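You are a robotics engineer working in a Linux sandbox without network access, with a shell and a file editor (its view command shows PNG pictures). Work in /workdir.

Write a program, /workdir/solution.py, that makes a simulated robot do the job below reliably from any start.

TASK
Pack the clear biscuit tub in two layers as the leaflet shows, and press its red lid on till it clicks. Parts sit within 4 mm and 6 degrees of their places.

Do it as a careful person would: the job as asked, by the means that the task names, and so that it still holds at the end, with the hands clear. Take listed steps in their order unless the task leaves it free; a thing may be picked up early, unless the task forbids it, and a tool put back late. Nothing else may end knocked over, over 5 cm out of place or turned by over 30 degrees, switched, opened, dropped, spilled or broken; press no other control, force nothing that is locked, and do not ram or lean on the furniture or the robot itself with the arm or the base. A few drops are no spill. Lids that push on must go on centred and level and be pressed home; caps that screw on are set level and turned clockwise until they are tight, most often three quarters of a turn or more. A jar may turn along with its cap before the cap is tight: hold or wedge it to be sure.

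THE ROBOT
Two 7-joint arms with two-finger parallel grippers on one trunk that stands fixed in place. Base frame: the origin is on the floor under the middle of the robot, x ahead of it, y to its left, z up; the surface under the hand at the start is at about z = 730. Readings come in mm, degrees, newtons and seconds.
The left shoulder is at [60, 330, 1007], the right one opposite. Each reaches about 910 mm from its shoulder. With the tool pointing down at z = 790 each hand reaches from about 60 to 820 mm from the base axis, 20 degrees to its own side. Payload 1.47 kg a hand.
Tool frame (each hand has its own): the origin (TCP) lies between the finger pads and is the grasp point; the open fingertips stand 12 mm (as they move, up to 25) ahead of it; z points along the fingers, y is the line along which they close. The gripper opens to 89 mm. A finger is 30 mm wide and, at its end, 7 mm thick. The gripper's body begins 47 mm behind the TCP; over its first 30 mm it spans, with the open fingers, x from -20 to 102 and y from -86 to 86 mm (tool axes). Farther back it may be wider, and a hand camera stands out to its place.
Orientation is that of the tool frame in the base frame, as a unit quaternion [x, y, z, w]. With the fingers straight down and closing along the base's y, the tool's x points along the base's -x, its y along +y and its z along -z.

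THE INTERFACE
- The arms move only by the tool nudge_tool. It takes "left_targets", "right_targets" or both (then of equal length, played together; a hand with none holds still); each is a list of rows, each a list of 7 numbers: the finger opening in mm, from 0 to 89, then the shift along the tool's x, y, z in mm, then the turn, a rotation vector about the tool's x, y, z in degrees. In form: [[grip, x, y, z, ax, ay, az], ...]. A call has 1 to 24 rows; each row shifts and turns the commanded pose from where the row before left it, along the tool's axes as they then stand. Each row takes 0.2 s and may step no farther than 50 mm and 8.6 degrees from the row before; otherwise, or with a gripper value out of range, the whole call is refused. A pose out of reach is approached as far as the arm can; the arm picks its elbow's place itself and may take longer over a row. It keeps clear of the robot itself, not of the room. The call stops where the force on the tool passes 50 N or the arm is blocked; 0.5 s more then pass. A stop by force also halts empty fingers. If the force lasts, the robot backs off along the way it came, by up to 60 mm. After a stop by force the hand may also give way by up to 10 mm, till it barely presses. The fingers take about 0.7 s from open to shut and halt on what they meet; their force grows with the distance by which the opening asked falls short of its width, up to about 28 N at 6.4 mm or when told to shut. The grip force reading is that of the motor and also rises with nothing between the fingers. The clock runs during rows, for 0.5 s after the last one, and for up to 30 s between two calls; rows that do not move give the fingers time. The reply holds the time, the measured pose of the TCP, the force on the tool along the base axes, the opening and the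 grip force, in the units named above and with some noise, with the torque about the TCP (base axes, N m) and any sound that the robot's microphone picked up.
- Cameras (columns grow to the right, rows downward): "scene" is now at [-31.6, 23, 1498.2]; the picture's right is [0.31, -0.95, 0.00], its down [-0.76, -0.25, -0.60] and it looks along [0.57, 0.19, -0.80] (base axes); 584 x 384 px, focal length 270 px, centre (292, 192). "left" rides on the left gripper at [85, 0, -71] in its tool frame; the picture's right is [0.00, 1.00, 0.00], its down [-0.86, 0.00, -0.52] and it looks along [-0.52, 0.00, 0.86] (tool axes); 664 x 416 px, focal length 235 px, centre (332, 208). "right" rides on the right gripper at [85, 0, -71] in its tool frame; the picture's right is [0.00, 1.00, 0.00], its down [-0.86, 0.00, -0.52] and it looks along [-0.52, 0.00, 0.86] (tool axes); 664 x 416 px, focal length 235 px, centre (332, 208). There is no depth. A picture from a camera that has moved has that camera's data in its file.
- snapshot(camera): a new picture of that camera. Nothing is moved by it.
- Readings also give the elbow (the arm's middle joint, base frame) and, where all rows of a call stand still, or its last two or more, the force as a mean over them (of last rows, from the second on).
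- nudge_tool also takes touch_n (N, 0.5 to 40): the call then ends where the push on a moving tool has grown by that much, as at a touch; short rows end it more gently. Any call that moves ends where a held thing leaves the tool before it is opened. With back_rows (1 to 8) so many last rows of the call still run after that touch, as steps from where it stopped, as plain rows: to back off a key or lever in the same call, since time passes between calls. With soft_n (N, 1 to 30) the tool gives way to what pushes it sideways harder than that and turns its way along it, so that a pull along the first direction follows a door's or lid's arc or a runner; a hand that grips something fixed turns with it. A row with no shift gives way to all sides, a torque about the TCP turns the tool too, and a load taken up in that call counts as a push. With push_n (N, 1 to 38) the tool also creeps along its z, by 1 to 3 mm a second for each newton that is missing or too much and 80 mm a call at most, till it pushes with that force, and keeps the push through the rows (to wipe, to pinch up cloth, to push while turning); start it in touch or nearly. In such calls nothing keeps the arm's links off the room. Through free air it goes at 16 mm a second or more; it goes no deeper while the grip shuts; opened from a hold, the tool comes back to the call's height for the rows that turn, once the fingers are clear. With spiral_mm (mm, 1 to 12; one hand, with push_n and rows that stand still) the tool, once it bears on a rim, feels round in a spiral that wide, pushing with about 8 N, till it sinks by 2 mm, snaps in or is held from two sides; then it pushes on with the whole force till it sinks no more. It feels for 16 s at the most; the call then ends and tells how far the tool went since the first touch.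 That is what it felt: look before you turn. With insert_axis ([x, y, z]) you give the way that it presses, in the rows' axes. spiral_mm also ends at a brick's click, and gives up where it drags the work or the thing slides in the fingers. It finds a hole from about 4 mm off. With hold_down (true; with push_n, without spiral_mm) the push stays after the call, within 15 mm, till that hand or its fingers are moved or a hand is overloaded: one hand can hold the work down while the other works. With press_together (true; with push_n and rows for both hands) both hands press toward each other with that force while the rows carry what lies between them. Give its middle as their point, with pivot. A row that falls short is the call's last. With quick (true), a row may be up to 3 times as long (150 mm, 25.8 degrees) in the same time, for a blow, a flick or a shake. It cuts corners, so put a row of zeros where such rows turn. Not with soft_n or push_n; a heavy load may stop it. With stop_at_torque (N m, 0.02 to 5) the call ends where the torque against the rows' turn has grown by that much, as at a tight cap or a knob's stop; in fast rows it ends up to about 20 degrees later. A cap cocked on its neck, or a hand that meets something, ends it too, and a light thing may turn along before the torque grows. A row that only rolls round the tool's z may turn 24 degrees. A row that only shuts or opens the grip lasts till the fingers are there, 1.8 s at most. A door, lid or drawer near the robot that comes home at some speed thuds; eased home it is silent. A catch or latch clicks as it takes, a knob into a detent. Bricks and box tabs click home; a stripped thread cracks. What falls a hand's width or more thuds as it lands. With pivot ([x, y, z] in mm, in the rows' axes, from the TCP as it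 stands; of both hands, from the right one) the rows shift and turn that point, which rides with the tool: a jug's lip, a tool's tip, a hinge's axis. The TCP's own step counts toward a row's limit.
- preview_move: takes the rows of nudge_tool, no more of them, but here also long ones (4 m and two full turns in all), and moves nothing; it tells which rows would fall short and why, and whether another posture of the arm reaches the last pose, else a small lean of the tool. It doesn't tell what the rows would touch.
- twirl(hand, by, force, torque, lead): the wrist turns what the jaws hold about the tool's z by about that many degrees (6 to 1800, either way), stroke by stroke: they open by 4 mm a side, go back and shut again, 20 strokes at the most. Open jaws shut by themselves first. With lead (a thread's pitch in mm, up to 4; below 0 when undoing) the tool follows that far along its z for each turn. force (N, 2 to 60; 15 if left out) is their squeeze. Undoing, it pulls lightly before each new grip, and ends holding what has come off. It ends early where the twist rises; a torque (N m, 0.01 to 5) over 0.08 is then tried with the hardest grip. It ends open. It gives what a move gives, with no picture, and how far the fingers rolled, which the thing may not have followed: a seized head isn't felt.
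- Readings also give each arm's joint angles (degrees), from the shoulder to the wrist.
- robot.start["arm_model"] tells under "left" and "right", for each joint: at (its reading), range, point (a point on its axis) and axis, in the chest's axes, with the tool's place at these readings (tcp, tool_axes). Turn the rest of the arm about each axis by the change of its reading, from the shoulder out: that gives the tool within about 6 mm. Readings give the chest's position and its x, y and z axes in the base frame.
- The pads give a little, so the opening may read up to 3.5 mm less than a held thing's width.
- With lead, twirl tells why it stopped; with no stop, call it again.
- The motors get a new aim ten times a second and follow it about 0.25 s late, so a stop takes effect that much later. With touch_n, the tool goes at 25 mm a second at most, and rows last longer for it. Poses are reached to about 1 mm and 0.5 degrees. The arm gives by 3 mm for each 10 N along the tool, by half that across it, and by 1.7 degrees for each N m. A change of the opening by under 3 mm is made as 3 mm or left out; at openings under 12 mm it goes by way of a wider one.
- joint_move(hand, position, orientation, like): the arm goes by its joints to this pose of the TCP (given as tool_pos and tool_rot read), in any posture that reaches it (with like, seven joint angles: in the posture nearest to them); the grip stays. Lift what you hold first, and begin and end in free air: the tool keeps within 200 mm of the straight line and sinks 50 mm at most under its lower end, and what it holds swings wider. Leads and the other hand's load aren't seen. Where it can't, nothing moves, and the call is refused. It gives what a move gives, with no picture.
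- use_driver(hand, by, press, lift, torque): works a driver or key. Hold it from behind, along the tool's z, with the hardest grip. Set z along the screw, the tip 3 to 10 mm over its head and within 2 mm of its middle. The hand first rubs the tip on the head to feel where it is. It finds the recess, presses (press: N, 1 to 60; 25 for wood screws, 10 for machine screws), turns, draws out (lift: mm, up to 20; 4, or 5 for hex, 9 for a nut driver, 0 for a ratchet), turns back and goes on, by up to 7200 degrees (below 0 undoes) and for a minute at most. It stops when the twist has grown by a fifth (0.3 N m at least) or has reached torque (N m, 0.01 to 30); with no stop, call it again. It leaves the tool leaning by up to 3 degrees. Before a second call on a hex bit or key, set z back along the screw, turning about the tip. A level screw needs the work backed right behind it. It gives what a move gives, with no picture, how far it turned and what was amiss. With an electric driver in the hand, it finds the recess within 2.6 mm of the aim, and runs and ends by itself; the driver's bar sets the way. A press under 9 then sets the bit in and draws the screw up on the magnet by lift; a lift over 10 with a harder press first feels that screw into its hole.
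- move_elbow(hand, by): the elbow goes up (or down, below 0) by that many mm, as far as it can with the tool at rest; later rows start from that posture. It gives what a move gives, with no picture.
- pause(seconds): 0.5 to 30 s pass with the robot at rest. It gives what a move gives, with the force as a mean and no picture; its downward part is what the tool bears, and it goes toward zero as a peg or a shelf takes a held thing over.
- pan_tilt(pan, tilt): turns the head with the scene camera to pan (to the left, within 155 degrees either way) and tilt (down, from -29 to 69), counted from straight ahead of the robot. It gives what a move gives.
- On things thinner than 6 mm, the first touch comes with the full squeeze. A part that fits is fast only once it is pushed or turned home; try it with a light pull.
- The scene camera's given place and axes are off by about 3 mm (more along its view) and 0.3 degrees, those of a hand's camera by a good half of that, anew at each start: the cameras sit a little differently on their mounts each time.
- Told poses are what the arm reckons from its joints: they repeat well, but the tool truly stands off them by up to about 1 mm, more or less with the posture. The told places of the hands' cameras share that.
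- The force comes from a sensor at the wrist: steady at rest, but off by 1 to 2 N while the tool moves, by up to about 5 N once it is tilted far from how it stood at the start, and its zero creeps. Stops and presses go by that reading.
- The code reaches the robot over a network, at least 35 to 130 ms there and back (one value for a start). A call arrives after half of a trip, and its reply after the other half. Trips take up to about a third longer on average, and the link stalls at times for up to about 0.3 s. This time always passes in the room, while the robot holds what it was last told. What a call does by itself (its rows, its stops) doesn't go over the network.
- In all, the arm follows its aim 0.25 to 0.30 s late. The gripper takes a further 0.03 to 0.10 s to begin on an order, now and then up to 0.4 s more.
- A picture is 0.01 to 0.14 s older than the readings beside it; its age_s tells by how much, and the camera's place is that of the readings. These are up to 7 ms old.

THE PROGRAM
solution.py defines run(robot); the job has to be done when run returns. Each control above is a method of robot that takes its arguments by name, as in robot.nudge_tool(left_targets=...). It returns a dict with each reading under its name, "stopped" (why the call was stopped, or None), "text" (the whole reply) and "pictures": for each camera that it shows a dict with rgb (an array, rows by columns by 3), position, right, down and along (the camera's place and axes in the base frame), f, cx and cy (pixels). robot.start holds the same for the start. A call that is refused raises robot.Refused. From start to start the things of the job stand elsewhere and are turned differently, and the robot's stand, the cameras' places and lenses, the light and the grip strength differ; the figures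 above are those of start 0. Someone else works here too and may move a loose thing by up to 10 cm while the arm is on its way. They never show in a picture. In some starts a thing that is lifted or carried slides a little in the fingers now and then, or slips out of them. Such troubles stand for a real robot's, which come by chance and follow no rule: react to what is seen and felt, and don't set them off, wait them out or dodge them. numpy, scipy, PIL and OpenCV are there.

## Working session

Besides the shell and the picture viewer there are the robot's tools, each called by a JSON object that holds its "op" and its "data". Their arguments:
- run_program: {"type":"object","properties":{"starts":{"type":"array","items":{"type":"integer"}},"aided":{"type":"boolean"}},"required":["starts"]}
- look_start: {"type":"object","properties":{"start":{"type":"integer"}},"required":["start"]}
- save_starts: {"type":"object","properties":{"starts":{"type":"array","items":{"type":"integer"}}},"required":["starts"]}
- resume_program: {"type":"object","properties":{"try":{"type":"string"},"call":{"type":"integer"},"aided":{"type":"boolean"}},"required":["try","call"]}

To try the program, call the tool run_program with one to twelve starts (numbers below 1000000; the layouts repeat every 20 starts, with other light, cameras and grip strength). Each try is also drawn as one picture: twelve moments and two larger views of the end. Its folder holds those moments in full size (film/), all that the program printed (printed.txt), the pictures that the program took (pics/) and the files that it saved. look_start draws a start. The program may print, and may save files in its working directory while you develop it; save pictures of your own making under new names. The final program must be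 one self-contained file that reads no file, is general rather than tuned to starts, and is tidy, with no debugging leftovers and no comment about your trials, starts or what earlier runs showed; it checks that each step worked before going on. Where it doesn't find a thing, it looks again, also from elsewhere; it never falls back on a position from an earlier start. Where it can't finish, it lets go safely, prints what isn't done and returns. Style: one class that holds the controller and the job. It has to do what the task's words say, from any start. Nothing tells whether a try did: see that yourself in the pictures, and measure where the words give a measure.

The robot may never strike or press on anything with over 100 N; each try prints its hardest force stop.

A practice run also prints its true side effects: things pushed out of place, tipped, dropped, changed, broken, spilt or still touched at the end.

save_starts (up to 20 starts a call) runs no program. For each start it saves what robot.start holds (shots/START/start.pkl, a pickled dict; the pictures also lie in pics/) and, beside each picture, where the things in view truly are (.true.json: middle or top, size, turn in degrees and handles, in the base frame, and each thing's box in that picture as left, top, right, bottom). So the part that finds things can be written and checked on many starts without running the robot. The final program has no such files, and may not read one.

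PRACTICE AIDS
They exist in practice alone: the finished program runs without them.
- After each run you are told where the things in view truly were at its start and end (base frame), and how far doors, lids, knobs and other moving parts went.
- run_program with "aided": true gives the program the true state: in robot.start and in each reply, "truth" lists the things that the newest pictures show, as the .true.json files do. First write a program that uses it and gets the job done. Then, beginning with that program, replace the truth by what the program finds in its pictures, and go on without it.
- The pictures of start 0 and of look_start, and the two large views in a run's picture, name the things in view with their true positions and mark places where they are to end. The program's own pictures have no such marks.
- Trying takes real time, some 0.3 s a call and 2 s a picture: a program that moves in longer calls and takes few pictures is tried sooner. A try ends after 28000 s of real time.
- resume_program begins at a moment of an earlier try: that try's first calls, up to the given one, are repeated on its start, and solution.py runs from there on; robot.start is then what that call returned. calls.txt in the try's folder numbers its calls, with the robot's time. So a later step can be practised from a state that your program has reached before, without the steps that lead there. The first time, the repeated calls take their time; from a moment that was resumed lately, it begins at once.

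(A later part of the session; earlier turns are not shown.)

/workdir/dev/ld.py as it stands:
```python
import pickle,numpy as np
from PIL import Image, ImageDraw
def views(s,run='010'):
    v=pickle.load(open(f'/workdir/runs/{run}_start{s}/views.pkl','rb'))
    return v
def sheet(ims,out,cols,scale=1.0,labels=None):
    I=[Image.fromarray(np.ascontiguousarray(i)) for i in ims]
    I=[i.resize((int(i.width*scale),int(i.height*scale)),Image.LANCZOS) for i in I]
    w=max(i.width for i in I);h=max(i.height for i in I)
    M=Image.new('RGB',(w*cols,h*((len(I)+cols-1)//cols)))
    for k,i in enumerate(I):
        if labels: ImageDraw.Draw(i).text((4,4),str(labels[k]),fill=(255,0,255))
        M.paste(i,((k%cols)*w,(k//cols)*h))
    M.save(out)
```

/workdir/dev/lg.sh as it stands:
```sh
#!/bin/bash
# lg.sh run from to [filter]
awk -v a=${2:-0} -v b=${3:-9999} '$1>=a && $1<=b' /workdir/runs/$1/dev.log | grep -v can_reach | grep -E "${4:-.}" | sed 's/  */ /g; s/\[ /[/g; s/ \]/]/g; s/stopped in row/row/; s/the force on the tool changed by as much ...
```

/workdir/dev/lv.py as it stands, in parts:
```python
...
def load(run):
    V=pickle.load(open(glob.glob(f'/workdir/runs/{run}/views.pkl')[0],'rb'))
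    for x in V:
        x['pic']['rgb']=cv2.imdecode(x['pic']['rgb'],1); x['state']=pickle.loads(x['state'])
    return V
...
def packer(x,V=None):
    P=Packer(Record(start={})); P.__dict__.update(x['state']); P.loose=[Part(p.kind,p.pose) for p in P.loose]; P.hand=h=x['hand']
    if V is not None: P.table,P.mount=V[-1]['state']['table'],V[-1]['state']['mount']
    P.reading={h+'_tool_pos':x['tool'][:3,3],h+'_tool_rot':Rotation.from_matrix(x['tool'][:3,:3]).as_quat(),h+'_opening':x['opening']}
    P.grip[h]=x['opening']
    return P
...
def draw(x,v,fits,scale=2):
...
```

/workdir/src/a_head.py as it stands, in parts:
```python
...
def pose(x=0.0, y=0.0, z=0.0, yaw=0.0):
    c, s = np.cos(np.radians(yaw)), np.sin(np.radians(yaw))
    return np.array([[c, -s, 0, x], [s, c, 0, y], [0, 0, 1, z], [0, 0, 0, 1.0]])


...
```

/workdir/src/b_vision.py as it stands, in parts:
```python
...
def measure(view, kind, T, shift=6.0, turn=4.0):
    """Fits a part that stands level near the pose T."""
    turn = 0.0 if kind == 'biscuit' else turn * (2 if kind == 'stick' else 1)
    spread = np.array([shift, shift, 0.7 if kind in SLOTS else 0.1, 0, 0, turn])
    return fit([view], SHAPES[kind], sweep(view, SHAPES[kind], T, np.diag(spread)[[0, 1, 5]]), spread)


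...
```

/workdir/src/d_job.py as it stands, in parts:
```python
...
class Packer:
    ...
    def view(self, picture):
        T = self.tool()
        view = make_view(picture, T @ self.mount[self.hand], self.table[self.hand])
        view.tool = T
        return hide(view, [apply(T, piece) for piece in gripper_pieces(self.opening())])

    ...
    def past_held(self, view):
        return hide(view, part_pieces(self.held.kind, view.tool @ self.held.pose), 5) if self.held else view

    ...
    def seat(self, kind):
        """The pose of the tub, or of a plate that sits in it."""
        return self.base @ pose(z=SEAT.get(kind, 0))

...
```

```bash
cd /workdir && cat -n src/d_job.py | sed -n 1,300p
```

```text
     1	
     2	
     3	# ---------------------------------------------------------------- the job
     4	
     5	OPEN = 89.0
     6	POSTURE = [-72, 38, 102, 111, -34, 86, -140]          # elbow forward and half out: no joint comes near its end
     7	FIELD = (620, 30), (300, 560)                         # the middle and half size of the table area that is searched
     8	PATIENCE = 6                                          # troubles that are put up with in one step of the leaflet
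     9	
    10	
    11	class Trouble(Exception):
    12	    """A step didn't work."""
    13	
    14	
    15	class Packer:
    16	    """Drives the arms, keeps track of the parts and packs them one by one."""
    17	
    18	    def __init__(self, robot):
    19	        self.robot = robot
    20	        self.reading = dict(robot.start)
    21	        self.grip = {hand: OPEN for hand in SIDE}
    22	        self.table, self.mount = {}, {}               # per camera: the table's colour and the camera's place
    23	        self.hand = 'left'                            # the hand that is at work
    24	        self.held = None                              # the part in that hand, posed in the tool frame
    25	        self.loose = []                               # the parts that aren't packed yet
    26	        self.bumps = []                               # where the fingers have met something unforeseen
    27	        self.spot = {}                                # per kind: a place on the table that one of them has left
    28	        self.base = None                              # the pose of the tub
    29	        self.filled = {kind: set() for kind in ORDER}
    30	        self.wall = np.inf                            # the leaflet stands behind this x
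    31	        self.clicked = False
    32	
    33	    # ------------------------------------------------------------ moving
    34	
    35	    def call(self, name, **arguments):
    36	        try:
    37	            reply = getattr(self.robot, name)(**arguments)
    38	        except self.robot.Refused as refusal:
    39	            raise Trouble(f'{name} was refused: {refusal}') from refusal
    40	        self.reading.update(reply)
    41	        self.clicked |= any(sound in str(reply.get('heard')) for sound in ('snap', 'click'))
    42	        return reply
    43	
    44	    def tool(self):
    45	        T = pose(*self.reading[f'{self.hand}_tool_pos'])
    46	        T[:3, :3] = Rotation.from_quat(self.reading[f'{self.hand}_tool_rot']).as_matrix()
    47	        return T
    48	
    49	    def opening(self):
    50	        return self.reading[f'{self.hand}_opening']
    51	
    52	    def load(self):
    53	        return np.r_[self.reading[f'{self.hand}_force'], self.reading[f'{self.hand}_moment']]
    54	
    55	    def rows(self, path, still=0):
    56	        steps = [between(A, B) for A, B in zip([self.tool(), *path], path)] + [np.zeros(6)] * still
    57	        return [[float(self.grip[self.hand]), *map(float, step)] for step in steps]
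    58	
    59	    def play(self, path, still=2, **guard):
    60	        """Follows a path of poses, then rests. Returns why it was stopped, or None."""
    61	        rows, stopped = self.rows(path, still), None
    62	        while rows and not stopped:
    63	            stopped = self.call('nudge_tool', **{f'{self.hand}_targets': rows[:24]}, **guard)['stopped']
    64	            rows = rows[24:]
    65	        if self.held and self.opening() < self.held.grasp.width - 2.2:
    66	            kind, self.held = self.held.kind, None
    67	            raise Trouble(f'the {NAMES[kind]} slipped out of the fingers')
    68	        return stopped
    69	
    70	    def set_grip(self, opening):
    71	        self.grip[self.hand] = opening
    72	        self.play([], still=3)
    73	
    74	    def cloud(self):
    75	        """Points on the hand and on what it holds, in the tool frame."""
    76	        pieces = part_pieces(self.held.kind, self.held.pose) if self.held else []
    77	        return np.concatenate([gripper_cloud(round(self.opening())), gripper_cloud(round(self.grip[self.hand])), *pieces])
    78	
    79	    def ceiling(self):
    80	        """The height above which the hands can travel freely."""
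    81	        return max([SAFE] + [piece[:, 2].max() + 14 for part in self.obstacles() for piece in part_pieces(*part)])
    82	
    83	    def above(self, T):
    84	        return hover(T, self.cloud(), self.ceiling())
    85	
    86	    def travel(self, goal):
    87	        """Goes to a pose in free air: straight up first, then across, keeping off the parts and the leaflet."""
    88	        for _ in range(3):
    89	            cloud, ceiling, start = self.cloud(), self.ceiling(), self.tool()
    90	            top = shifted(start, z=max(self.above(start)[2, 3] - start[2, 3], 0))
    91	            way = [start, top]
    92	            for T in leg(self.hand, top, goal)[:-1]:
    93	                points = apply(T, cloud)
    94	                way.append(shifted(T, x=min(clearance(points, [], self.wall) - 8, 0),
    95	                                   z=max(ceiling - points[:, 2].min(), 0)))
    96	            way.append(goal)
    97	            stopped = self.play([T for A, B in zip(way, way[1:]) for T in leg(self.hand, A, B, 45)])
    98	            if not stopped or np.linalg.norm(between(self.tool(), goal)) < 4:
    99	                return
   100	        raise Trouble(f'the {self.hand} arm was stopped on its way: {stopped}')
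   101	
   102	    def align(self, goal, within=0.7):
   103	        """Goes straight to a pose close by, and trims the arm's error away."""
   104	        for _ in range(4):
   105	            shift, turn = (goal - self.tool())[:3, 3], between(self.tool(), goal)[3:]
   106	            if np.linalg.norm(shift * (1, 1, 0.3)) < within and np.linalg.norm(turn) < 0.8 * within:
   107	                return
   108	            self.play(leg(self.hand, self.tool(), goal, 15))
   109	        if np.linalg.norm(between(self.tool(), goal)) > 3:
   110	            raise Trouble(f"the {self.hand} arm can't get where it should")
   111	
   112	    def lower(self, goal, beyond=0.0, touch=2.5, up=UP):
   113	        """Feels its way down to a pose, and by so much beyond it. Returns how far above the pose the tool ended."""
   114	        height = (self.tool() - goal)[:3, 3] @ up
   115	        heights = np.r_[np.arange(height - 5, 6, -5), np.arange(min(height - 1.5, 6), -beyond, -1.5), -beyond]
   116	        self.play([shifted(goal, *(z * up)) for z in heights], touch_n=touch)
   117	        return (self.tool() - goal)[:3, 3] @ up
   118	
   119	    def rise(self, by):
   120	        self.play(leg(self.hand, self.tool(), shifted(self.tool(), z=by), 12))
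   121	
   122	    def lift(self):
   123	        """Takes the hand straight up, clear of everything, unless it is there already."""
   124	        goal = self.above(self.tool())
   125	        if goal[2, 3] > self.tool()[2, 3] + 3:
   126	            self.travel(goal)
   127	
   128	    def unfold(self, goal):
   129	        """Brings the arm into its working posture, at a pose high above the table."""
   130	        self.travel(goal)
   131	        try:
   132	            self.call('joint_move', hand=self.hand, position=goal[:3, 3].tolist(), like=POSTURE,
   133	                      orientation=Rotation.from_matrix(goal[:3, :3]).as_quat().tolist())
   134	        except Trouble as trouble:
   135	            print(f'The {self.hand} arm keeps its posture: {trouble}')
   136	
   137	    def park(self):
   138	        self.travel(hand_pose((380, 520 * SIDE[self.hand], 1000), 60 * SIDE[self.hand]))
   139	
   140	    def use(self, hand):
   141	        if hand != self.hand:
   142	            self.park()
   143	            self.hand = hand
   144	
   145	    def can_reach(self, poses):
   146	        path = [T for A, B in zip([self.tool(), *poses], poses) for T in leg(self.hand, A, B)[::-8][::-1]]
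   147	        return 'fall short' not in self.robot.preview_move(**{f'{self.hand}_targets': self.rows(path)})['text']
   148	
   149	    # ------------------------------------------------------------ looking
   150	
   151	    def snap(self):
   152	        return self.call('snapshot', camera=self.hand)['pictures'][self.hand]
   153	
   154	    def view(self, picture):
   155	        T = self.tool()
   156	        view = make_view(picture, T @ self.mount[self.hand], self.table[self.hand])
   157	        view.tool = T
   158	        return hide(view, [apply(T, piece) for piece in gripper_pieces(self.opening())])
   159	
   160	    def look(self):
   161	        return self.view(self.snap())
   162	
   163	    def look_at(self, x, y, height):
   164	        """Looks down on a point of the table from this height above it, with an empty hand."""
   165	        options = []
   166	        for hand, back, pitch in product(SIDE, (0, 30, 60, 90, 130, 180, 240), (0, 10, 20)):
   167	            T = hand_pose((x - back, y, TABLE + height))
   168	            yaw = SIDE[hand] * max(SIDE[hand] * arm_line(hand, T) + 10, 0)
   169	            T = hand_pose(T[:3, 3], yaw, pitch)
   170	            cramp = max(15 - clearance(apply(T, gripper_cloud(OPEN)[::6]), [], self.wall), 0)
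   171	            options.append((strain(hand, T) + back / 40 + pitch / 30 + 2 * (hand != self.hand) + cramp, hand, T))
   172	        _, hand, T = min(options, key=lambda option: option[0])
   173	        self.use(hand)
   174	        self.lift()
   175	        self.grip[hand] = OPEN
   176	        self.travel(max(T, self.above(T), key=lambda at: at[2, 3]))
   177	        return self.look()
   178	
   179	    def past_held(self, view):
   180	        return hide(view, part_pieces(self.held.kind, view.tool @ self.held.pose), 5) if self.held else view
   181	
   182	    def vantage(self, T, kind):
   183	        """The pose near T from which the camera sees the tub or a layer well, past the hand and what it holds."""
   184	        cloud, seat, best = self.cloud(), self.seat(kind), (np.inf, T)
   185	        blank = Record(camera=self.mount[self.hand], f=235.0, centre=np.array([332, 208]), tool=np.eye(4),
   186	                       seen=np.pad(np.ones((400, 648), np.uint8), 8))
   187	        blank = self.past_held(hide(blank, gripper_pieces(self.opening())))
   188	        shifts = product(range(-90, 91, 15), range(-90, 91, 15), (0, 25, 50))
   189	        for x, y, z in sorted(shifts, key=np.linalg.norm):
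   190	            at = shifted(T, x, y, z)
   191	            points, normals = contour(SHAPES[kind], seat, (at @ blank.camera)[:3, 3])
   192	            local = apply(np.linalg.inv(at) @ seat, points)
   193	            nearness = 150 / np.linalg.norm(local - blank.camera[:3, 3], axis=1)
   194	            weights = sample(blank.seen, project(blank, local)) * nearness ** 2
   195	            sides = np.maximum(np.c_[normals[:, :2], -normals[:, :2]], 0).T ** 2 @ weights
   196	            axes = sides[:2] + sides[2:]
   197	            cost = np.sum(10 / (axes + 0.1)) - 0.2 * np.tanh(sides / 8).sum() + np.hypot(x, y) / 600
   198	            cost += strain(self.hand, at) / 20
   199	            if cost < best[0] and clearance(apply(at, cloud), [], self.wall) > 6:
   200	                best = cost, at
   201	                if kind != 'tub' and axes.min() > 12:
   202	                    break
   203	        return best[1]
   204	
   205	    def calibrate(self):
   206	        """Learns the table's colour and the camera's true place from where the hand is. Returns its view."""
   207	        pictures = [self.robot.start['pictures'][self.hand]]
   208	        for shift in (40, -80, 40, 0):
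   209	            pictures.append(self.snap())
   210	            self.table[self.hand] = table_colour(pictures[-1]['rgb'])
   211	            self.mount[self.hand] = find_mount(pictures, self.opening(), self.table[self.hand])
   212	            if self.mount[self.hand] is not None:
   213	                return self.view(pictures[-1])
   214	            self.travel(shifted(self.tool(), y=shift))
   215	        raise Trouble(f"the {self.hand} camera can't make out its own fingers")
   216	
   217	    # ------------------------------------------------------------ what is where
   218	
   219	    def seat(self, kind):
   220	        """The pose of the tub, or of a plate that sits in it."""
   221	        return self.base @ pose(z=SEAT.get(kind, 0))
   222	
   223	    def places(self, kind):
   224	        """The poses in which the parts of a kind belong."""
   225	        return [self.seat(UNDER[kind]) @ slot for slot in SLOTS[kind]] if kind in SLOTS else [self.seat(kind)]
   226	
   227	    def open_slots(self, kind):
   228	        return [slot for slot in range(len(SLOTS.get(kind, [0]))) if slot not in self.filled[kind]]
   229	
   230	    def spare(self, kind):
   231	        return [part for part in self.loose if part.kind == kind]
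   232	
   233	    def missing(self, kind):
   234	        return len(self.open_slots(kind)) - len(self.spare(kind))
   235	
   236	    def obstacles(self, but=None):
   237	        parts = [(part.kind, part.pose) for part in self.loose if part is not but] + [('bump', T) for T in self.bumps]
   238	        if self.base is None:
   239	            return parts
   240	        return parts + [('tub', self.base)] + [(kind, self.places(kind)[slot]) for kind in ORDER for slot in self.filled[kind]]
   241	
   242	    def in_tub(self, T):
   243	        return self.base is not None and covers('tub', self.base, T)
   244	
   245	    def set_base(self, T):
   246	        before = -90 if self.base is None else yaw_of(self.base)
   247	        self.base = pose(T[0, 3], T[1, 3], TABLE, before + wrap(yaw_of(T) - before, 180))
   248	
   249	    def note(self, kind, results):
   250	        """Adds parts that were found to the loose ones, or corrects those that are already noted there."""
   251	        for result in results:
   252	            known = [part for part in self.spare(kind) if np.linalg.norm((part.pose - result.pose)[:2, 3]) < 14]
   253	            if known:
   254	                known[0].pose = result.pose
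   255	            elif self.missing(kind) > 0:
   256	                self.loose.append(Part(kind, result.pose))
   257	
   258	    def note_level(self, views, kind, centre, span):
   259	        """Notes the parts of a kind that these views show lying level outside the tub."""
   260	        results = locate(views, kind, TABLE + (SHEET if kind in SLOTS else 0), centre, span)
   261	        others = [part for part in self.obstacles() if part[0] != kind and part[0] in NAMES]
   262	        self.note(kind, [result for result in results if not any(covers(*other, result.pose) for other in others)
   263	                         and (kind in SEAT or result.pose[0, 3] < self.wall + 25)])
   264	
   265	    def survey(self):
   266	        """Looks over the table with both hands and notes where the parts are."""
   267	        views = []
   268	        for self.hand in ('right', 'left'):
   269	            self.unfold(hand_pose((490, 30 + 230 * SIDE[self.hand], 1000), 0, -6))
   270	            views.append(self.calibrate())
   271	        self.hand = 'right'
   272	        self.park()
   273	        self.hand = 'left'
   274	        for kind in SEAT:
   275	            self.note_level(views, kind, *FIELD)
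   276	        farthest = max((part.pose[0, 3] for part in self.loose), default=FIELD[0][0]) + 110
   277	        guesses = [T[:2, 3] for T in candidates(views, 'tub', TABLE, *FIELD) if T[0, 3] < farthest]
   278	        for x, y in guesses + [(farthest - 140, y) for y in (60, 220, -100)]:
   279	            self.wall = min(x + 55, farthest - 55)
   280	            if self.find_base('tub', self.look_at(x - 30, y, 170), (x, y)):
   281	                break
   282	        else:
   283	            raise Trouble("the tub wasn't found")
   284	        for kind in SLOTS:
   285	            self.note_level(views, kind, *FIELD)
   286	
   287	    def find_base(self, kind, view, centre):
   288	        """Finds the tub by its uppermost layer, or by its rim, and makes sure of it in a second view."""
   289	        for first in locate([view], kind, TABLE + SEAT.get(kind, 0), centre, (170, 190), 0.5)[:2]:
   290	            second = measure(self.look_at(first.pose[0, 3] - 15, first.pose[1, 3] + 25, 150), kind, first.pose)
   291	            if convincing(second, 0.45) and np.linalg.norm(between(first.pose, second.pose)) < 4:
   292	                known = self.base is not None
   293	                self.set_base(second.pose)
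   294	                self.wall = max(self.wall * known, rear('tub', self.base) + 8)
   295	                return True
   296	        return False
   297	
   298	    def see(self, view, kind):
   299	        """Whether the view shows the tub, or this layer in it, where it should be. If so, the tub's pose is corrected."""
   300	        result = measure(self.past_held(view), kind, self.seat(kind), 4, 2)
```

```bash
cd /workdir && cat -n src/d_job.py | sed -n 300,600p; cat dev/t_stk.py; ls runs | tail -20
```

```text
   300	        result = measure(self.past_held(view), kind, self.seat(kind), 4, 2)
   301	        if convincing(result, 0.4):
   302	            self.set_base(result.pose)
   303	        return convincing(result, 0.4)
   304	
   305	    def shows(self, view, kind, slot):
   306	        """Whether the view shows a part sitting in this place."""
   307	        place = self.places(kind)[slot]
   308	        if kind == 'biscuit':
   309	            return any(np.linalg.norm(between(place, clove.pose)) < 4 for clove in cloves(view, place, (7, 7)))
   310	        if kind == 'stick':
   311	            result = measure(view, kind, place, 4, 3)
   312	            error = between(place, result.pose)
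   313	            return convincing(result, 0.4) and np.linalg.norm(error[:2]) < 3.5 and abs(error[5]) < 5
   314	        return self.see(view, kind)
   315	
   316	    def inspect(self, kind):
   317	        """Looks into the tub: where it stands now, which places of a kind are filled, and what lies astray in it."""
   318	        believed, self.filled[kind], views = self.filled[kind], set(), []
   319	        layers = [kind] * (kind in SEAT) + [UNDER[kind]]
   320	        self.loose = [part for part in self.loose if not self.in_tub(part.pose)]
   321	        for x, y, height in ((0, 0, 120), (-20, 30, 150), (-20, -30, 150), (0, 0, 200)):
   322	            view = self.look_at(self.base[0, 3] + x, self.base[1, 3] + y, height)
   323	            if any(self.see(view, layer) for layer in layers):
   324	                views.append(view)
   325	                self.filled[kind] |= {slot for slot in self.open_slots(kind) if self.shows(view, kind, slot)}
   326	                if self.filled[kind] >= believed:
   327	                    break
   328	            else:
   329	                self.find_base(layers[0 if believed else -1], view, self.base[:2, 3])
   330	        if kind in SLOTS and views:
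   331	            self.note_strays(views[0], kind)
   332	
   333	    def note_strays(self, view, kind):
   334	        """Notes the biscuits or sticks that lie in the tub but not in a place."""
   335	        floor = self.seat(UNDER[kind]) @ pose(z=5)
   336	        if kind == 'biscuit':
   337	            results = [clove for clove in cloves(view, floor, (70, 45)) if clove.share > 0.55]
   338	        else:
   339	            results = locate([view], kind, floor[2, 3], floor[:2, 3], (110, 110), 0.5)
   340	        taken = [self.places(kind)[slot] for slot in self.filled[kind]]
   341	        self.note(kind, [result for result in results if self.in_tub(result.pose)
   342	                         and all(np.linalg.norm((result.pose - T)[:2, 3]) > 10 for T in taken)])
   343	
   344	    def search(self, kind, near):
   345	        """Looks for lost parts round a point, then from ever farther off."""
   346	        rounds = [(near[0] + x, near[1] + y, height) for x, y, height in
   347	                  ((0, 0, 170), (-30, 0, 260), (0, 130, 170), (0, -130, 170), (-110, 0, 170))]
   348	        sweeps = [(x, self.base[1, 3] + y, 200) for x in (self.base[0, 3] - 140, self.base[0, 3]) for y in (0, 180, -180, -340)]
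   349	        for x, y, height in rounds + sweeps:
   350	            if self.missing(kind) <= 0:
   351	                return
   352	            self.note_level([self.look_at(x, y, height)], kind, (x, y), (190, 190))
   353	
   354	    # ------------------------------------------------------------ handling
   355	
   356	    def choose_plan(self, part, target):
   357	        """A way to bring a part to the target that the arm can follow, with that arm at work, or None."""
   358	        hands = {hand: float(hand != self.hand) for hand in SIDE}
   359	        while hands:
   360	            plans = plan_transfers(part.kind, part.pose, target, self.obstacles(part), self.wall, hands)
   361	            if not plans:
   362	                break
   363	            self.use(plans[0].hand)
   364	            for plan in plans:
   365	                take, put = part.pose @ plan.take @ plan.grasp.pose, target @ plan.put @ plan.grasp.pose
   366	                way = [self.above(take), take, shifted(take, z=80), shifted(put, z=SAFE + 10 - target[2, 3]), put]
   367	                if plan.hand == self.hand and self.can_reach(way):
   368	                    return plan
   369	            del hands[self.hand]
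   370	        return None
   371	
   372	    def sight(self, views, kind, T):
   373	        """The pose of a part that should be at T, from the views taken on the way down to it, the last one first."""
   374	        if kind == 'biscuit' and self.in_tub(T):
   375	            found = cloves(views[0], T, (7, 7))
   376	            there = bool(found)
   377	            T = found[0].pose if there and len(views) == 1 else T
   378	        elif len(views) == 1:
   379	            result = measure(views[0], kind, T)
   380	            there, T = convincing(result), result.pose
   381	        else:
   382	            there = convincing(measure(views[0], kind, T, 2, 1), 0.35)
   383	            result = fit(views, SHAPES[kind], T, (3, 3, 4, 0, 0, 0 if kind == 'biscuit' else 3))
   384	            floor = min((TABLE, TABLE + SHEET * (kind in SLOTS)), key=lambda z: abs(z - result.pose[2, 3]))
   385	            if abs(floor - result.pose[2, 3]) < 2.5:
   386	                level = shifted(result.pose, z=floor - result.pose[2, 3])
   387	                result = fit(views, SHAPES[kind], level, (3, 3, 0, 0, 0, 0 if kind == 'biscuit' else 3))
   388	            T = result.pose
   389	        if not there:
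   390	            raise Trouble(f"the {NAMES[kind]} isn't where it was")
   391	        return T
   392	
   393	    def take(self, part, plan):
   394	        """Grips a part; it is looked at twice on the way down."""
   395	        kind, grasp, T = part.kind, plan.grasp, part.pose
   396	        aim, up = plan.take @ grasp.pose, T[:3, 2]
   397	        self.lift()
   398	        self.grip[self.hand] = grasp.wide
   399	        self.travel(self.above(T @ aim))
   400	        self.loose.remove(part)
   401	        if kind not in self.spot or not part.strayed:
   402	            self.spot[kind] = T
   403	        views = [self.look()]
   404	        T = self.sight(views, kind, T)
   405	        self.align(shifted(T @ aim, *(24 * up)), 2)
   406	        T = self.sight([self.look()] + views, kind, T)
   407	        self.align(shifted(T @ aim, *(22 * up)))
   408	        short = self.lower(T @ aim, up=up)
   409	        if short > 4:
   410	            self.bumps += [pose(*apply(self.tool(), (0, side * (grasp.wide / 2 + 3), tip_lead(grasp.wide)))) for side in (1, -1)]
   411	            raise Trouble(f'the fingers met something on the way to the {NAMES[kind]}')
   412	        self.set_grip(grasp.ask)
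   413	        if abs(self.opening() - grasp.width) > 2.2:
   414	            self.set_grip(grasp.wide)
   415	            raise Trouble(f"the {NAMES[kind]} isn't well between the fingers")
   416	        self.held = Record(kind=kind, grasp=grasp, pose=np.linalg.inv(pose(z=max(short, 0)) @ aim) @ plan.take)
   417	
   418	    def see_held(self, view):
   419	        result = measure_held(view, self.held.kind, self.held.pose)
   420	        if result.share > 0.6:
   421	            self.held.pose = np.linalg.inv(view.tool) @ result.pose
   422	
   423	    def holding_at(self, T):
   424	        """The pose of the tool that brings the held part to T."""
   425	        return T @ np.linalg.inv(self.held.pose)
   426	
   427	    def aim(self, place):
   428	        """Brings the held part over the tub, and sees how it is held and where the tub stands."""
   429	        layer = UNDER[self.held.kind] if self.held.kind in SLOTS else 'tub'
   430	        start = self.vantage(self.above(self.holding_at(self.base @ place)), layer)
   431	        for T in (start, shifted(start, -15, 10, 20)):
   432	            self.travel(T)
   433	            view = self.look()
   434	            self.see_held(view)
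   435	            if self.see(view, layer):
   436	                return
   437	        raise Trouble("the tub isn't where it was")
   438	
   439	    def contact(self):
   440	        """Presses lightly on what the held part has met. Returns where that is, in the frame of the tub."""
   441	        self.rise(3)
   442	        idle = self.load()
   443	        self.play([shifted(self.tool(), z=z) for z in (-2.5, -4.5, -6)], still=3)
   444	        load = self.load() - idle
   445	        lever = np.array([-load[4], load[3], 0]) * 1000 / max(load[2], 1.0)
   446	        return apply(np.linalg.inv(self.base), self.tool()[:3, 3] + lever)[:2]
   447	
   448	    def enter(self, place):
   449	        """Lowers the held plate past the tub's rim to its seat; where it catches, it is moved over a little."""
   450	        kind, offset = self.held.kind, np.zeros(2)
   451	        entry = RIM - SEAT[kind]
   452	        for _ in range(5):
   453	            self.align(shifted(self.holding_at(self.base @ place), *offset, entry + 5), 1.5)
   454	            self.see_held(self.look())
   455	            goal = shifted(self.holding_at(self.base @ place), *offset)
   456	            self.align(shifted(goal, z=entry + 3), 0.45)
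   457	            height = self.lower(goal, beyond=5)
   458	            if height < 3 or abs(height - entry) > 5:
   459	                break
   460	            offset += (self.tool() - goal)[:2, 3]
   461	            side = self.contact() / SHAPES['tub'].half
   462	            side = np.sign(side) * (abs(side) >= 0.6 * abs(side).max())
   463	            offset += self.base[:2, :2] @ side / max(np.linalg.norm(side), 1) * (1.2 if kind == 'lid' else -1.2)
   464	            self.rise(7)
   465	        return height
   466	
   467	    def release(self):
   468	        grasp, self.held = self.held.grasp, None
   469	        self.set_grip(grasp.loose)
   470	        self.lift()
   471	
   472	    def put(self, plan, slot):
   473	        """Sets the held part down in its place, and looks whether it sits there."""
   474	        kind = self.held.kind
   475	        place = np.linalg.inv(self.base) @ self.places(kind)[slot] @ plan.put
   476	        for _ in range(2):
   477	            self.aim(place)
   478	            goal = self.holding_at(self.base @ place)
   479	            self.align(self.above(goal), 3 if kind in SEAT else 0.7)
   480	            height = self.enter(place) if kind in SEAT else self.lower(goal, beyond=6)
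   481	            if height < (3 if kind in SEAT else 7):
   482	                break
   483	        else:
   484	            raise Trouble(f'the {NAMES[kind]} catches {height:.0f} mm above its place')
   485	        self.filled[kind].add(slot)
   486	        self.release()
   487	        view = self.look()
   488	        if kind in SLOTS:
   489	            self.see(view, UNDER[kind])
   490	        if not self.shows(view, kind, slot):
   491	            raise Trouble(f"the {NAMES[kind]} isn't seen in its place")
   492	
   493	    def put_back(self):
   494	        """Sets the held part down on the free spot that one of its kind has left."""
   495	        kind, spot = self.held.kind, self.spot[self.held.kind]
   496	        goals = np.array([self.holding_at(spot @ turn) for turn in turns_of(kind)])
   497	        costs = posture_costs(self.hand, goals, 80)
   498	        _, index = best_pose(goals, costs, self.held.grasp.loose, self.obstacles(), max(self.wall, rear(kind, spot) + 8))
   499	        goal = goals[np.argmin(costs) if index is None else index]
   500	        self.travel(self.above(goal))
   501	        self.lower(goal, beyond=10)
   502	        self.release()
   503	        self.loose.append(Part(kind, spot))
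   504	
   505	    def transfer(self, kind):
   506	        """Packs one part of a kind. One that no arm can bring all the way is first brought back to a free spot."""
   507	        if not self.spare(kind):
   508	            self.search(kind, self.spot.get(kind, self.base)[:2, 3])
   509	        for slot in self.open_slots(kind):
   510	            target = self.places(kind)[slot]
   511	            for part in sorted(self.spare(kind), key=lambda part: np.linalg.norm((part.pose - target)[:2, 3])):
   512	                plan = self.choose_plan(part, target)
   513	                if plan:
   514	                    self.take(part, plan)
   515	                    return self.put(plan, slot)
   516	        for part in self.spare(kind):
   517	            plan = part.strayed and self.choose_plan(part, self.spot[kind])
   518	            if plan:
   519	                self.take(part, plan)
   520	                return self.put_back()
   521	        self.bumps = []
   522	        raise Trouble(f'no arm can bring a {NAMES[kind]} to its place' if self.spare(kind) else f'a {NAMES[kind]} is lost')
   523	
   524	    def recover(self, kind):
   525	        """Frees the hand, then finds out anew where the tub and the parts of a kind are."""
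   526	        near = self.tool()[:2, 3]
   527	        if self.held:
   528	            self.put_back()
   529	        known = list(self.loose)
   530	        self.inspect(kind)
   531	        self.search(kind, near)
   532	        for part in self.loose:
   533	            part.strayed |= part not in known
   534	
   535	    def pack(self, kind):
   536	        """Packs all parts of a kind, and makes sure of it before they are covered."""
   537	        for attempt in range(PATIENCE):
   538	            try:
   539	                if attempt:
   540	                    self.recover(kind)
   541	                while self.open_slots(kind):
   542	                    self.transfer(kind)
   543	                if kind in SLOTS:
   544	                    self.inspect(kind)
   545	                if not self.open_slots(kind):
   546	                    return
   547	            except Trouble as trouble:
   548	                print(f'Trouble: {trouble}.')
   549	        raise Trouble(f'the {NAMES[kind]} could not be packed')
   550	
   551	    def press_lid(self):
   552	        """Presses on the middle of the lid's handle with shut fingers, harder each time, till it has clicked."""
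   553	        self.set_grip(0)
   554	        tips = apply(self.tool(), gripper_cloud(0))
   555	        tip = tips[tips[:, 2] < tips[:, 2].min() + 1].mean(axis=0)
   556	        goal = shifted(self.tool(), *(apply(self.seat('lid'), (0, 0, 35)) - tip))
   557	        for force in (9, 16, 24):
   558	            self.align(shifted(goal, z=8))
   559	            self.lower(goal, beyond=force + 6, touch=force)
   560	            self.rise(12)
   561	            if self.clicked:
   562	                return
   563	        raise Trouble("the lid didn't click")
   564	
   565	    def do_job(self):
   566	        try:
   567	            self.survey()
   568	            for kind in ORDER:
   569	                self.pack(kind)
   570	            self.press_lid()
   571	            print('The tub is packed and its lid has clicked.')
   572	        except Trouble as trouble:
   573	            undone = [NAMES[kind] for kind in ORDER if self.open_slots(kind)]
   574	            print(f'Not done: {trouble}. Not in place: {", ".join(undone) or "nothing"}. The lid is not pressed home.')
   575	        try:
   576	            if self.held:
   577	                self.put_back()
   578	            self.park()
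   579	        except Trouble as trouble:
   580	            print(f'The hand is not clear: {trouble}.')
   581	
   582	
   583	def run(robot):
   584	    Packer(robot).do_job()
exec(open('/workdir/dev/lv.py').read().split("if __name__")[0])
ims=[];lab=[]
for run in sys.argv[1:]:
  for run in sorted(glob.glob('/workdir/runs/'+run)):
    run=run.split('/')[-1]; V=load(run)
    X=[x for x in V if 'inspect' in x['where'] and x['state']['filled']['ribs']]
    if not X: continue
    x=X[-1]; R=truths(x,'ribs')[0]; v=vw(x)
    out=[]
    for t in x['truth']:
        if t['name']=='cheese stick':
            T=tpose(t); l=apply(np.linalg.inv(R),T[:3,3]); out.append('(%.1f %.1f z%d tilt %d)'%(l[0],l[1],t['centre'][2],t['tilt']))
            if t['tilt']>2 or len(ims)<2:
                c=project(v,T[:3,3]+(0,0,8)).astype(int); im=x['pic']['rgb'][max(c[1]-70,0):c[1]+70,c[0]-45:c[0]+45][::-1,::-1]; ims.append(cv2.resize(im,(270,420),interpolation=cv2.INTER_CUBIC)); lab.append('%s t%d'%(run[-7:],t['tilt']))
    print(run,' '.join(out))
sheet(ims,'/tmp/m.png',5,1,lab)
017_start1
017_start2
017_start3
018_start2
018_start4
018_start5
019_start2
020_start4
021_start11
021_start2
021_start5
021_start6
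021_start7
021_start9
022_start11
022_start12
022_start14
022_start15
022_start16
022_start17
```

```bash
cd /workdir && python3 dev/t_stk.py '021_*' '022_*'; dev/lg.sh 022_start12 130 215 '==|lower|see_held|fit stick|fit ribs|align' | head -80
```

```text
022_start11 (-55.1 -0.8 z773 tilt 0) (57.2 -1.0 z773 tilt 0) (-22.0 -0.5 z773 tilt 0) (24.1 -0.3 z773 tilt 0)
022_start12 (55.9 0.3 z773 tilt 0) (22.4 0.1 z773 tilt 0) (-24.3 0.2 z775 tilt 15) (-56.9 -0.1 z775 tilt 15)
022_start14 (-55.1 0.5 z773 tilt 0) (-22.4 0.7 z773 tilt 0) (23.5 0.1 z775 tilt 15) (56.3 0.3 z773 tilt 0)
022_start15 (-54.1 -0.2 z773 tilt 0) (-23.0 0.6 z773 tilt 0) (57.1 0.0 z775 tilt 15) (23.0 -0.6 z773 tilt 0)
022_start16 (-24.2 0.1 z773 tilt 0) (54.2 1.6 z773 tilt 0) (22.1 0.7 z773 tilt 0) (-57.4 0.0 z773 tilt 0)
022_start17 (-54.8 1.2 z773 tilt 0) (-21.6 1.0 z773 tilt 0) (24.0 0.4 z773 tilt 0) (57.0 -0.7 z775 tilt 15)
130 fit ribs 1 [730. 402.5 729.8] y85.1 t0.0 sh 1.00/1.00 vis 0.86 dbt 0.17 ERR [-0. -0.5 -0.2] 0.1 tilt 0
130 fit ribs 2 [729.9 402.3 729.3] y85.1 t0.0 sh 1.00/1.00 vis 0.88 dbt 0.07 ERR [-0.1 -0.7 -0.7] 0.1 tilt 0
130 fit ribs 2 [730.1 402.1 730.] y85.0 t0.0 sh 0.92/0.82 vis 0.88 dbt 0.10 ERR [0.1 -0.9 -0.] 0.0 tilt 0
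131 align [0.2 0.3 0.2 -0.2 -0.2 -0.3]
132 lower h 0.1 xy [0.4 -0.3] F [-0.1, -0.1, 0.5] M [0.01, -0.02, -0.01]
136 fit ribs 1 [749.7 218. 830.7] y-80.5 t0.5 sh 0.96/0.94 vis 0.84 dbt 0.21 ERR [-0.3 -0. -0.3] -0.5 tilt 0
136 see_held [0.2 0.1 34.5]
137 align [0.1 0.4 -0.4 0.2 -0.2 -0.2]
138 align [0.2 -0.7 0.4 0.2 0.2 0.3]
139 fit ribs 1 [734.3 187.2 797.4] y-79.5 t0.3 sh 0.85/0.77 vis 0.84 dbt 0.32 ERR [-0.7 0.2 0.4] -0.5 tilt 0
139 see_held [0.2 0.1 34.5]
140 align [-0.4 -0. -0.2 -0.3 0.1 -0.1]
141 lower h -0.6 xy [1. 0.2] F [-0.1, -0.2, 0.6] M [0.0, -0.07, -0.03]
144 fit ribs 1 [735. 186.1 762.9] y-79.6 t0.0 sh 0.97/0.95 vis 0.87 dbt 0.13 ERR [-1. -0.9 -0.1] 0.4 tilt 0
145 choose_plan == stick [578.5 222.2 733.9] left w58 take [95.2 -5. 0.] put [100.4 -5. 0.] cost 1.2 q [-9 62 43 57 -39 74 -142]
147 fit stick 1 [575.6 222.8 733.8] y5.1 t0.0 sh 0.90/0.87 vis 1.00 dbt 0.31 ERR [-0.4 -0.2 -0.2] 0.1 tilt 0
148 align [-0.2 -0.1 -0.1 0.2 0.1 0.]
149 fit stick 1 [575.6 223.1 733.6] y5.4 t0.0 sh 0.84/0.80 vis 1.00 dbt 0.35 ERR [-0.4 0.1 -0.4] 0.4 tilt 0
149 fit stick 2 [575.6 223. 733.5] y5.4 t0.0 sh 0.87/0.84 vis 1.00 dbt 0.31 ERR [-0.4 0. -0.5] 0.4 tilt 0
149 fit stick 2 [575.6 222.7 734.] y5.3 t0.0 sh 0.87/0.84 vis 1.00 dbt 0.19 ERR [-0.4 -0.3 -0.] 0.3 tilt 0
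149 align [-0.4 -0.1 1.7 0.2 0.1 -0.2]
150 lower h 0.1 xy [-0.3 -0.7] F [-0.1, 0.0, 0.4] M [0.02, -0.02, 0.0]
153 fit stick 1 [724.8 257. 805.5] y10.3 t0.3 sh 1.00/0.14 vis 0.77 dbt 0.53 ERR [-0.2 -0. 0.5] 0.3 tilt 1
153 see_held [-1.1 0. 27.3]
153 fit ribs 1 [735.7 186.2 762.9] y-79.8 t0.0 sh 1.00/1.00 vis 0.68 dbt 0.16 ERR [-0.3 -0.8 -0.1] 0.2 tilt 0
154 align [0.2 -0.1 1. 0.2 -0.4 0.2]
155 lower h 0.1 xy [0.3 -0.2] F [0.0, -0.3, 1.0] M [0.02, -0.01, 0.01]
158 fit ribs 1 [735.7 185.9 762.9] y-79.7 t0.0 sh 0.96/0.85 vis 0.66 dbt 0.20 ERR [-0.3 -1.1 -0.1] 0.3 tilt 0
158 fit stick 1 [725.5 241.8 765.9] y10.4 t0.0 sh 0.95/0.94 vis 1.00 dbt 0.33 ERR [-0.5 -0.2 -0.1] 0.4 tilt 0
159 choose_plan == stick [576.7 83.4 733.9] left w58 take [84.1 -10. 0.] put [100.3 -10. -0.] cost 3.5 q [-13 51 31 71 -22 62 -63]
161 fit stick 1 [576.4 82. 734.1] y174.1 t0.0 sh 0.91/0.89 vis 1.00 dbt 0.27 ERR [-0.6 0. 0.1] 0.1 tilt 0
162 align [-0.4 0.3 0.3 0. -0.2 -0.]
163 fit stick 1 [576.7 81.9 734.1] y174.4 t0.0 sh 0.85/0.82 vis 1.00 dbt 0.30 ERR [-0.3 -0.1 0.1] 0.4 tilt 0
163 fit stick 2 [576.6 81.9 734.3] y174.3 t0.0 sh 0.88/0.86 vis 1.00 dbt 0.28 ERR [-0.4 -0.1 0.3] 0.3 tilt 0
163 fit stick 2 [576.6 82. 734.] y174.2 t0.0 sh 0.88/0.85 vis 1.00 dbt 0.16 ERR [-0.4 0. 0.] 0.2 tilt 0
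164 align [-0.3 0.1 0.1 0.1 -0.2 -0.2]
165 lower h -0.3 xy [-0.2 1.] F [0.1, -0.1, 0.4] M [0.04, 0.02, -0.01]
168 fit stick 1 [745.5 130.7 805.2] y10.2 t0.3 sh 0.87/0.14 vis 0.77 dbt 0.43 ERR [-0.5 0.7 -1.8] 0.2 tilt 0
168 see_held [-1.7 -0. 28.2]
168 fit ribs 1 [735.9 185.5 763.] y-80.0 t0.0 sh 0.79/0.69 vis 0.60 dbt 0.17 ERR [-0.1 -1.5 -0.] 0.0 tilt 0
168 align [0.4 -0.2 -0.7 -0.3 0. 0.1]
169 lower h 2.8 xy [-0.1 -0.4] F [-0.2, -0.2, 0.5] M [0.01, -0.05, 0.01]
172 fit ribs 1 [735.8 185.4 763.] y-79.8 t0.0 sh 0.81/0.69 vis 0.67 dbt 0.15 ERR [-0.2 -1.6 -0.] 0.2 tilt 0
172 fit stick 1 [745.4 130.1 766.3] y10.2 t0.0 sh 0.61/0.52 vis 1.00 dbt 0.29 ERR [-0.6 -0.9 0.3] 0.2 tilt 15
173 choose_plan == stick [575.7 177.8 733.9] left w58 take [86.2 -5. 0.] put [100.2 -5. 0.] cost 1.5 q [-2 60 30 55 -18 65 -59]
175 fit stick 1 [575.7 175.5 734.] y-4.1 t0.0 sh 0.86/0.83 vis 1.00 dbt 0.31 ERR [-0.3 -0.5 -0.] -0.1 tilt 0
176 align [-0.3 -0.1 1.4 -0.2 -0.2 -0.2]
177 fit stick 1 [576. 176. 734.1] y-3.8 t0.0 sh 0.83/0.80 vis 1.00 dbt 0.33 ERR [-0. -0. 0.1] 0.2 tilt 0
177 fit stick 2 [575.8 175.2 735.] y-3.8 t0.0 sh 0.85/0.82 vis 1.00 dbt 0.34 ERR [-0.2 -0.8 1.] 0.2 tilt 0
177 fit stick 2 [575.9 175.8 734.] y-3.7 t0.0 sh 0.85/0.82 vis 1.00 dbt 0.15 ERR [-0.1 -0.2 0.] 0.3 tilt 0
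181 align [0.3 -0.3 -0. 0.3 -0.2 0.]
182 lower h 0.0 xy [0. -0.] F [-0.1, -0.2, 0.2] M [0.02, -0.04, 0.01]
185 fit stick 1 [731.6 208.3 804.6] y9.9 t0.4 sh 0.96/0.14 vis 0.77 dbt 0.53 ERR [-0.4 0.3 -0.4] -0.1 tilt 1
185 see_held [-1.2 0.1 28.]
185 fit ribs 1 [735.3 186.3 762.9] y-79.9 t0.0 sh 1.00/1.00 vis 0.63 dbt 0.12 ERR [-0.7 -0.7 -0.1] 0.1 tilt 0
186 align [0.2 -0. 0.7 -0.3 0.2 -0.2]
187 lower h -0.7 xy [0.7 -0.4] F [-0.1, 0.0, 1.3] M [0.03, -0.04, -0.01]
190 fit ribs 1 [735.4 186.5 762.9] y-79.9 t0.0 sh 0.88/0.74 vis 0.79 dbt 0.09 ERR [-0.6 -0.5 -0.1] 0.1 tilt 0
190 fit stick 1 [731.6 208.5 766.2] y10.7 t0.0 sh 0.91/0.88 vis 1.00 dbt 0.31 ERR [-0.4 -0.5 0.2] -0.3 tilt 0
195 choose_plan == stick [577.5 128.1 733.9] left w58 take [93.3 -10. 0.] put [100.1 -10. 0.] cost 2.4 q [-40 14 63 104 -14 70 -153]
197 fit stick 1 [575.8 128.8 733.8] y2.5 t0.0 sh 0.81/0.77 vis 1.00 dbt 0.29 ERR [-0.2 -0.2 -0.2] -0.5 tilt 0
198 align [-0.3 1. -0.5 0.1 -0.1 -0.]
199 fit stick 1 [576.4 129.1 734.] y3.5 t0.0 sh 0.77/0.73 vis 1.00 dbt 0.32 ERR [0.4 0.1 0.] 0.5 tilt 0
199 fit stick 2 [576.2 128.5 734.9] y3.2 t0.0 sh 0.80/0.76 vis 1.00 dbt 0.35 ERR [0.2 -0.5 0.9] 0.2 tilt 0
199 fit stick 2 [576.3 129. 734.] y3.3 t0.0 sh 0.80/0.76 vis 1.00 dbt 0.18 ERR [0.3 0. 0.] 0.3 tilt 0
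201 align [0.1 0.4 -0.5 -0. -0.1 0.1]
202 lower h 0.7 xy [-0.3 0.4] F [-0.1, -0.2, 0.3] M [0.03, -0.02, 0.0]
205 fit stick 1 [739.5 163.5 805.] y10.2 t0.2 sh 0.80/0.14 vis 0.77 dbt 0.46 ERR [-0.5 0.5 -1.] -0.8 tilt 0
205 see_held [-1.9 0. 28.7]
205 fit ribs 1 [735.7 185.6 763.] y-79.6 t0.0 sh 0.79/0.67 vis 0.65 dbt 0.20 ERR [-0.3 -1.4 -0.] 0.4 tilt 0
206 align [0.5 0. -0.1 -0.2 0.1 -0.]
207 lower h 2.9 xy [-0.7 -1.] F [0.1, -0.2, 0.8] M [0.02, 0.01, -0.02]
210 fit ribs 1 [735.6 185.7 763.] y-79.7 t0.0 sh 0.80/0.67 vis 0.67 dbt 0.18 ERR [-0.4 -1.3 -0.] 0.3 tilt 0
210 fit stick 1 [739.4 163.2 766.5] y10.2 t0.0 sh 0.77/0.73 vis 1.00 dbt 0.30 ERR [-0.6 0.2 0.5] 0.2 tilt 15
212 fit ribs 1 [735.1 186.5 762.9] y-79.9 t0.0 sh 0.97/0.95 vis 1.00 dbt 0.13 ERR [-0.9 -0.5 -0.1] 0.1 tilt 0
212 fit stick 1 [726.5 242.1 765.5] y10.3 t0.0 sh 1.00/1.00 vis 1.00 dbt 0.45 ERR [0.5 0.1 -0.5] 0.3 tilt 0
212 fit stick 1 [746.7 130.3 766.] y10.4 t0.0 sh 0.61/0.52 vis 1.00 dbt 0.47 ERR [0.7 -0.7 -0.] 0.4 tilt 15
212 fit stick 1 [732.2 208.7 766.1] y10.5 t0.0 sh 1.00/1.00 vis 1.00 dbt 0.49 ERR [0.2 -0.3 0.1] -0.5 tilt 0
212 fit stick 1 [741. 163.1 765.9] y12.9 t0.0 sh 0.60/0.50 vis 1.00 dbt 0.45 ERR [1. 0.1 -0.1] 2.9 tilt 15
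213 choose_plan == lid [749.5 -44.4 730.] left w60 take [-2.9 25. -0.] put [10.1 25. 0.] cost 5.6 q [-13 50 38 76 -37 56 -148]
```

View /tmp/m.png

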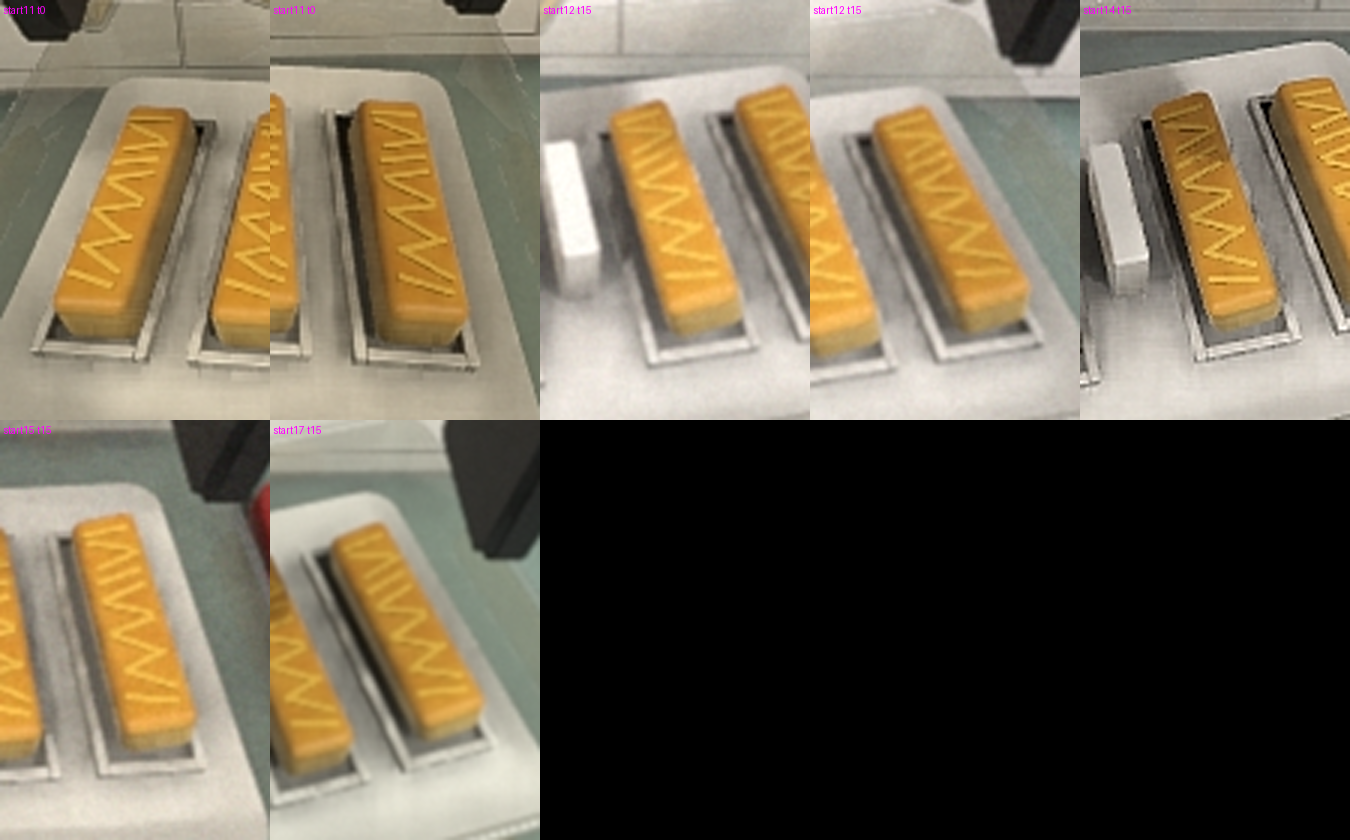

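```bash
cd /workdir && cat > dev/t_r.py <<'E'
exec(open('/workdir/dev/lv.py').read().split("if __name__")[0])
V=load(sys.argv[1]); ims=[]
for c in map(int,sys.argv[2].split(',')):
    x=[x for x in V if x['call']==c][0]; P=packer(x); v=P.past_held(P.view(x['pic']))
    r=measure(v,'ribs',P.seat('ribs'),4,2); print(r.share,r.pose[:3,3])
    ims.append(draw(x,v,[r],2))
sheet(ims,'/tmp/m.png',1,1,sys.argv[2].split(','))
E
python3 dev/t_r.py 022_start12 168,185
```

```text
0.7923592787522536 [735.92 185.51 762.99]
1.0 [735.32 186.28 762.93]
```

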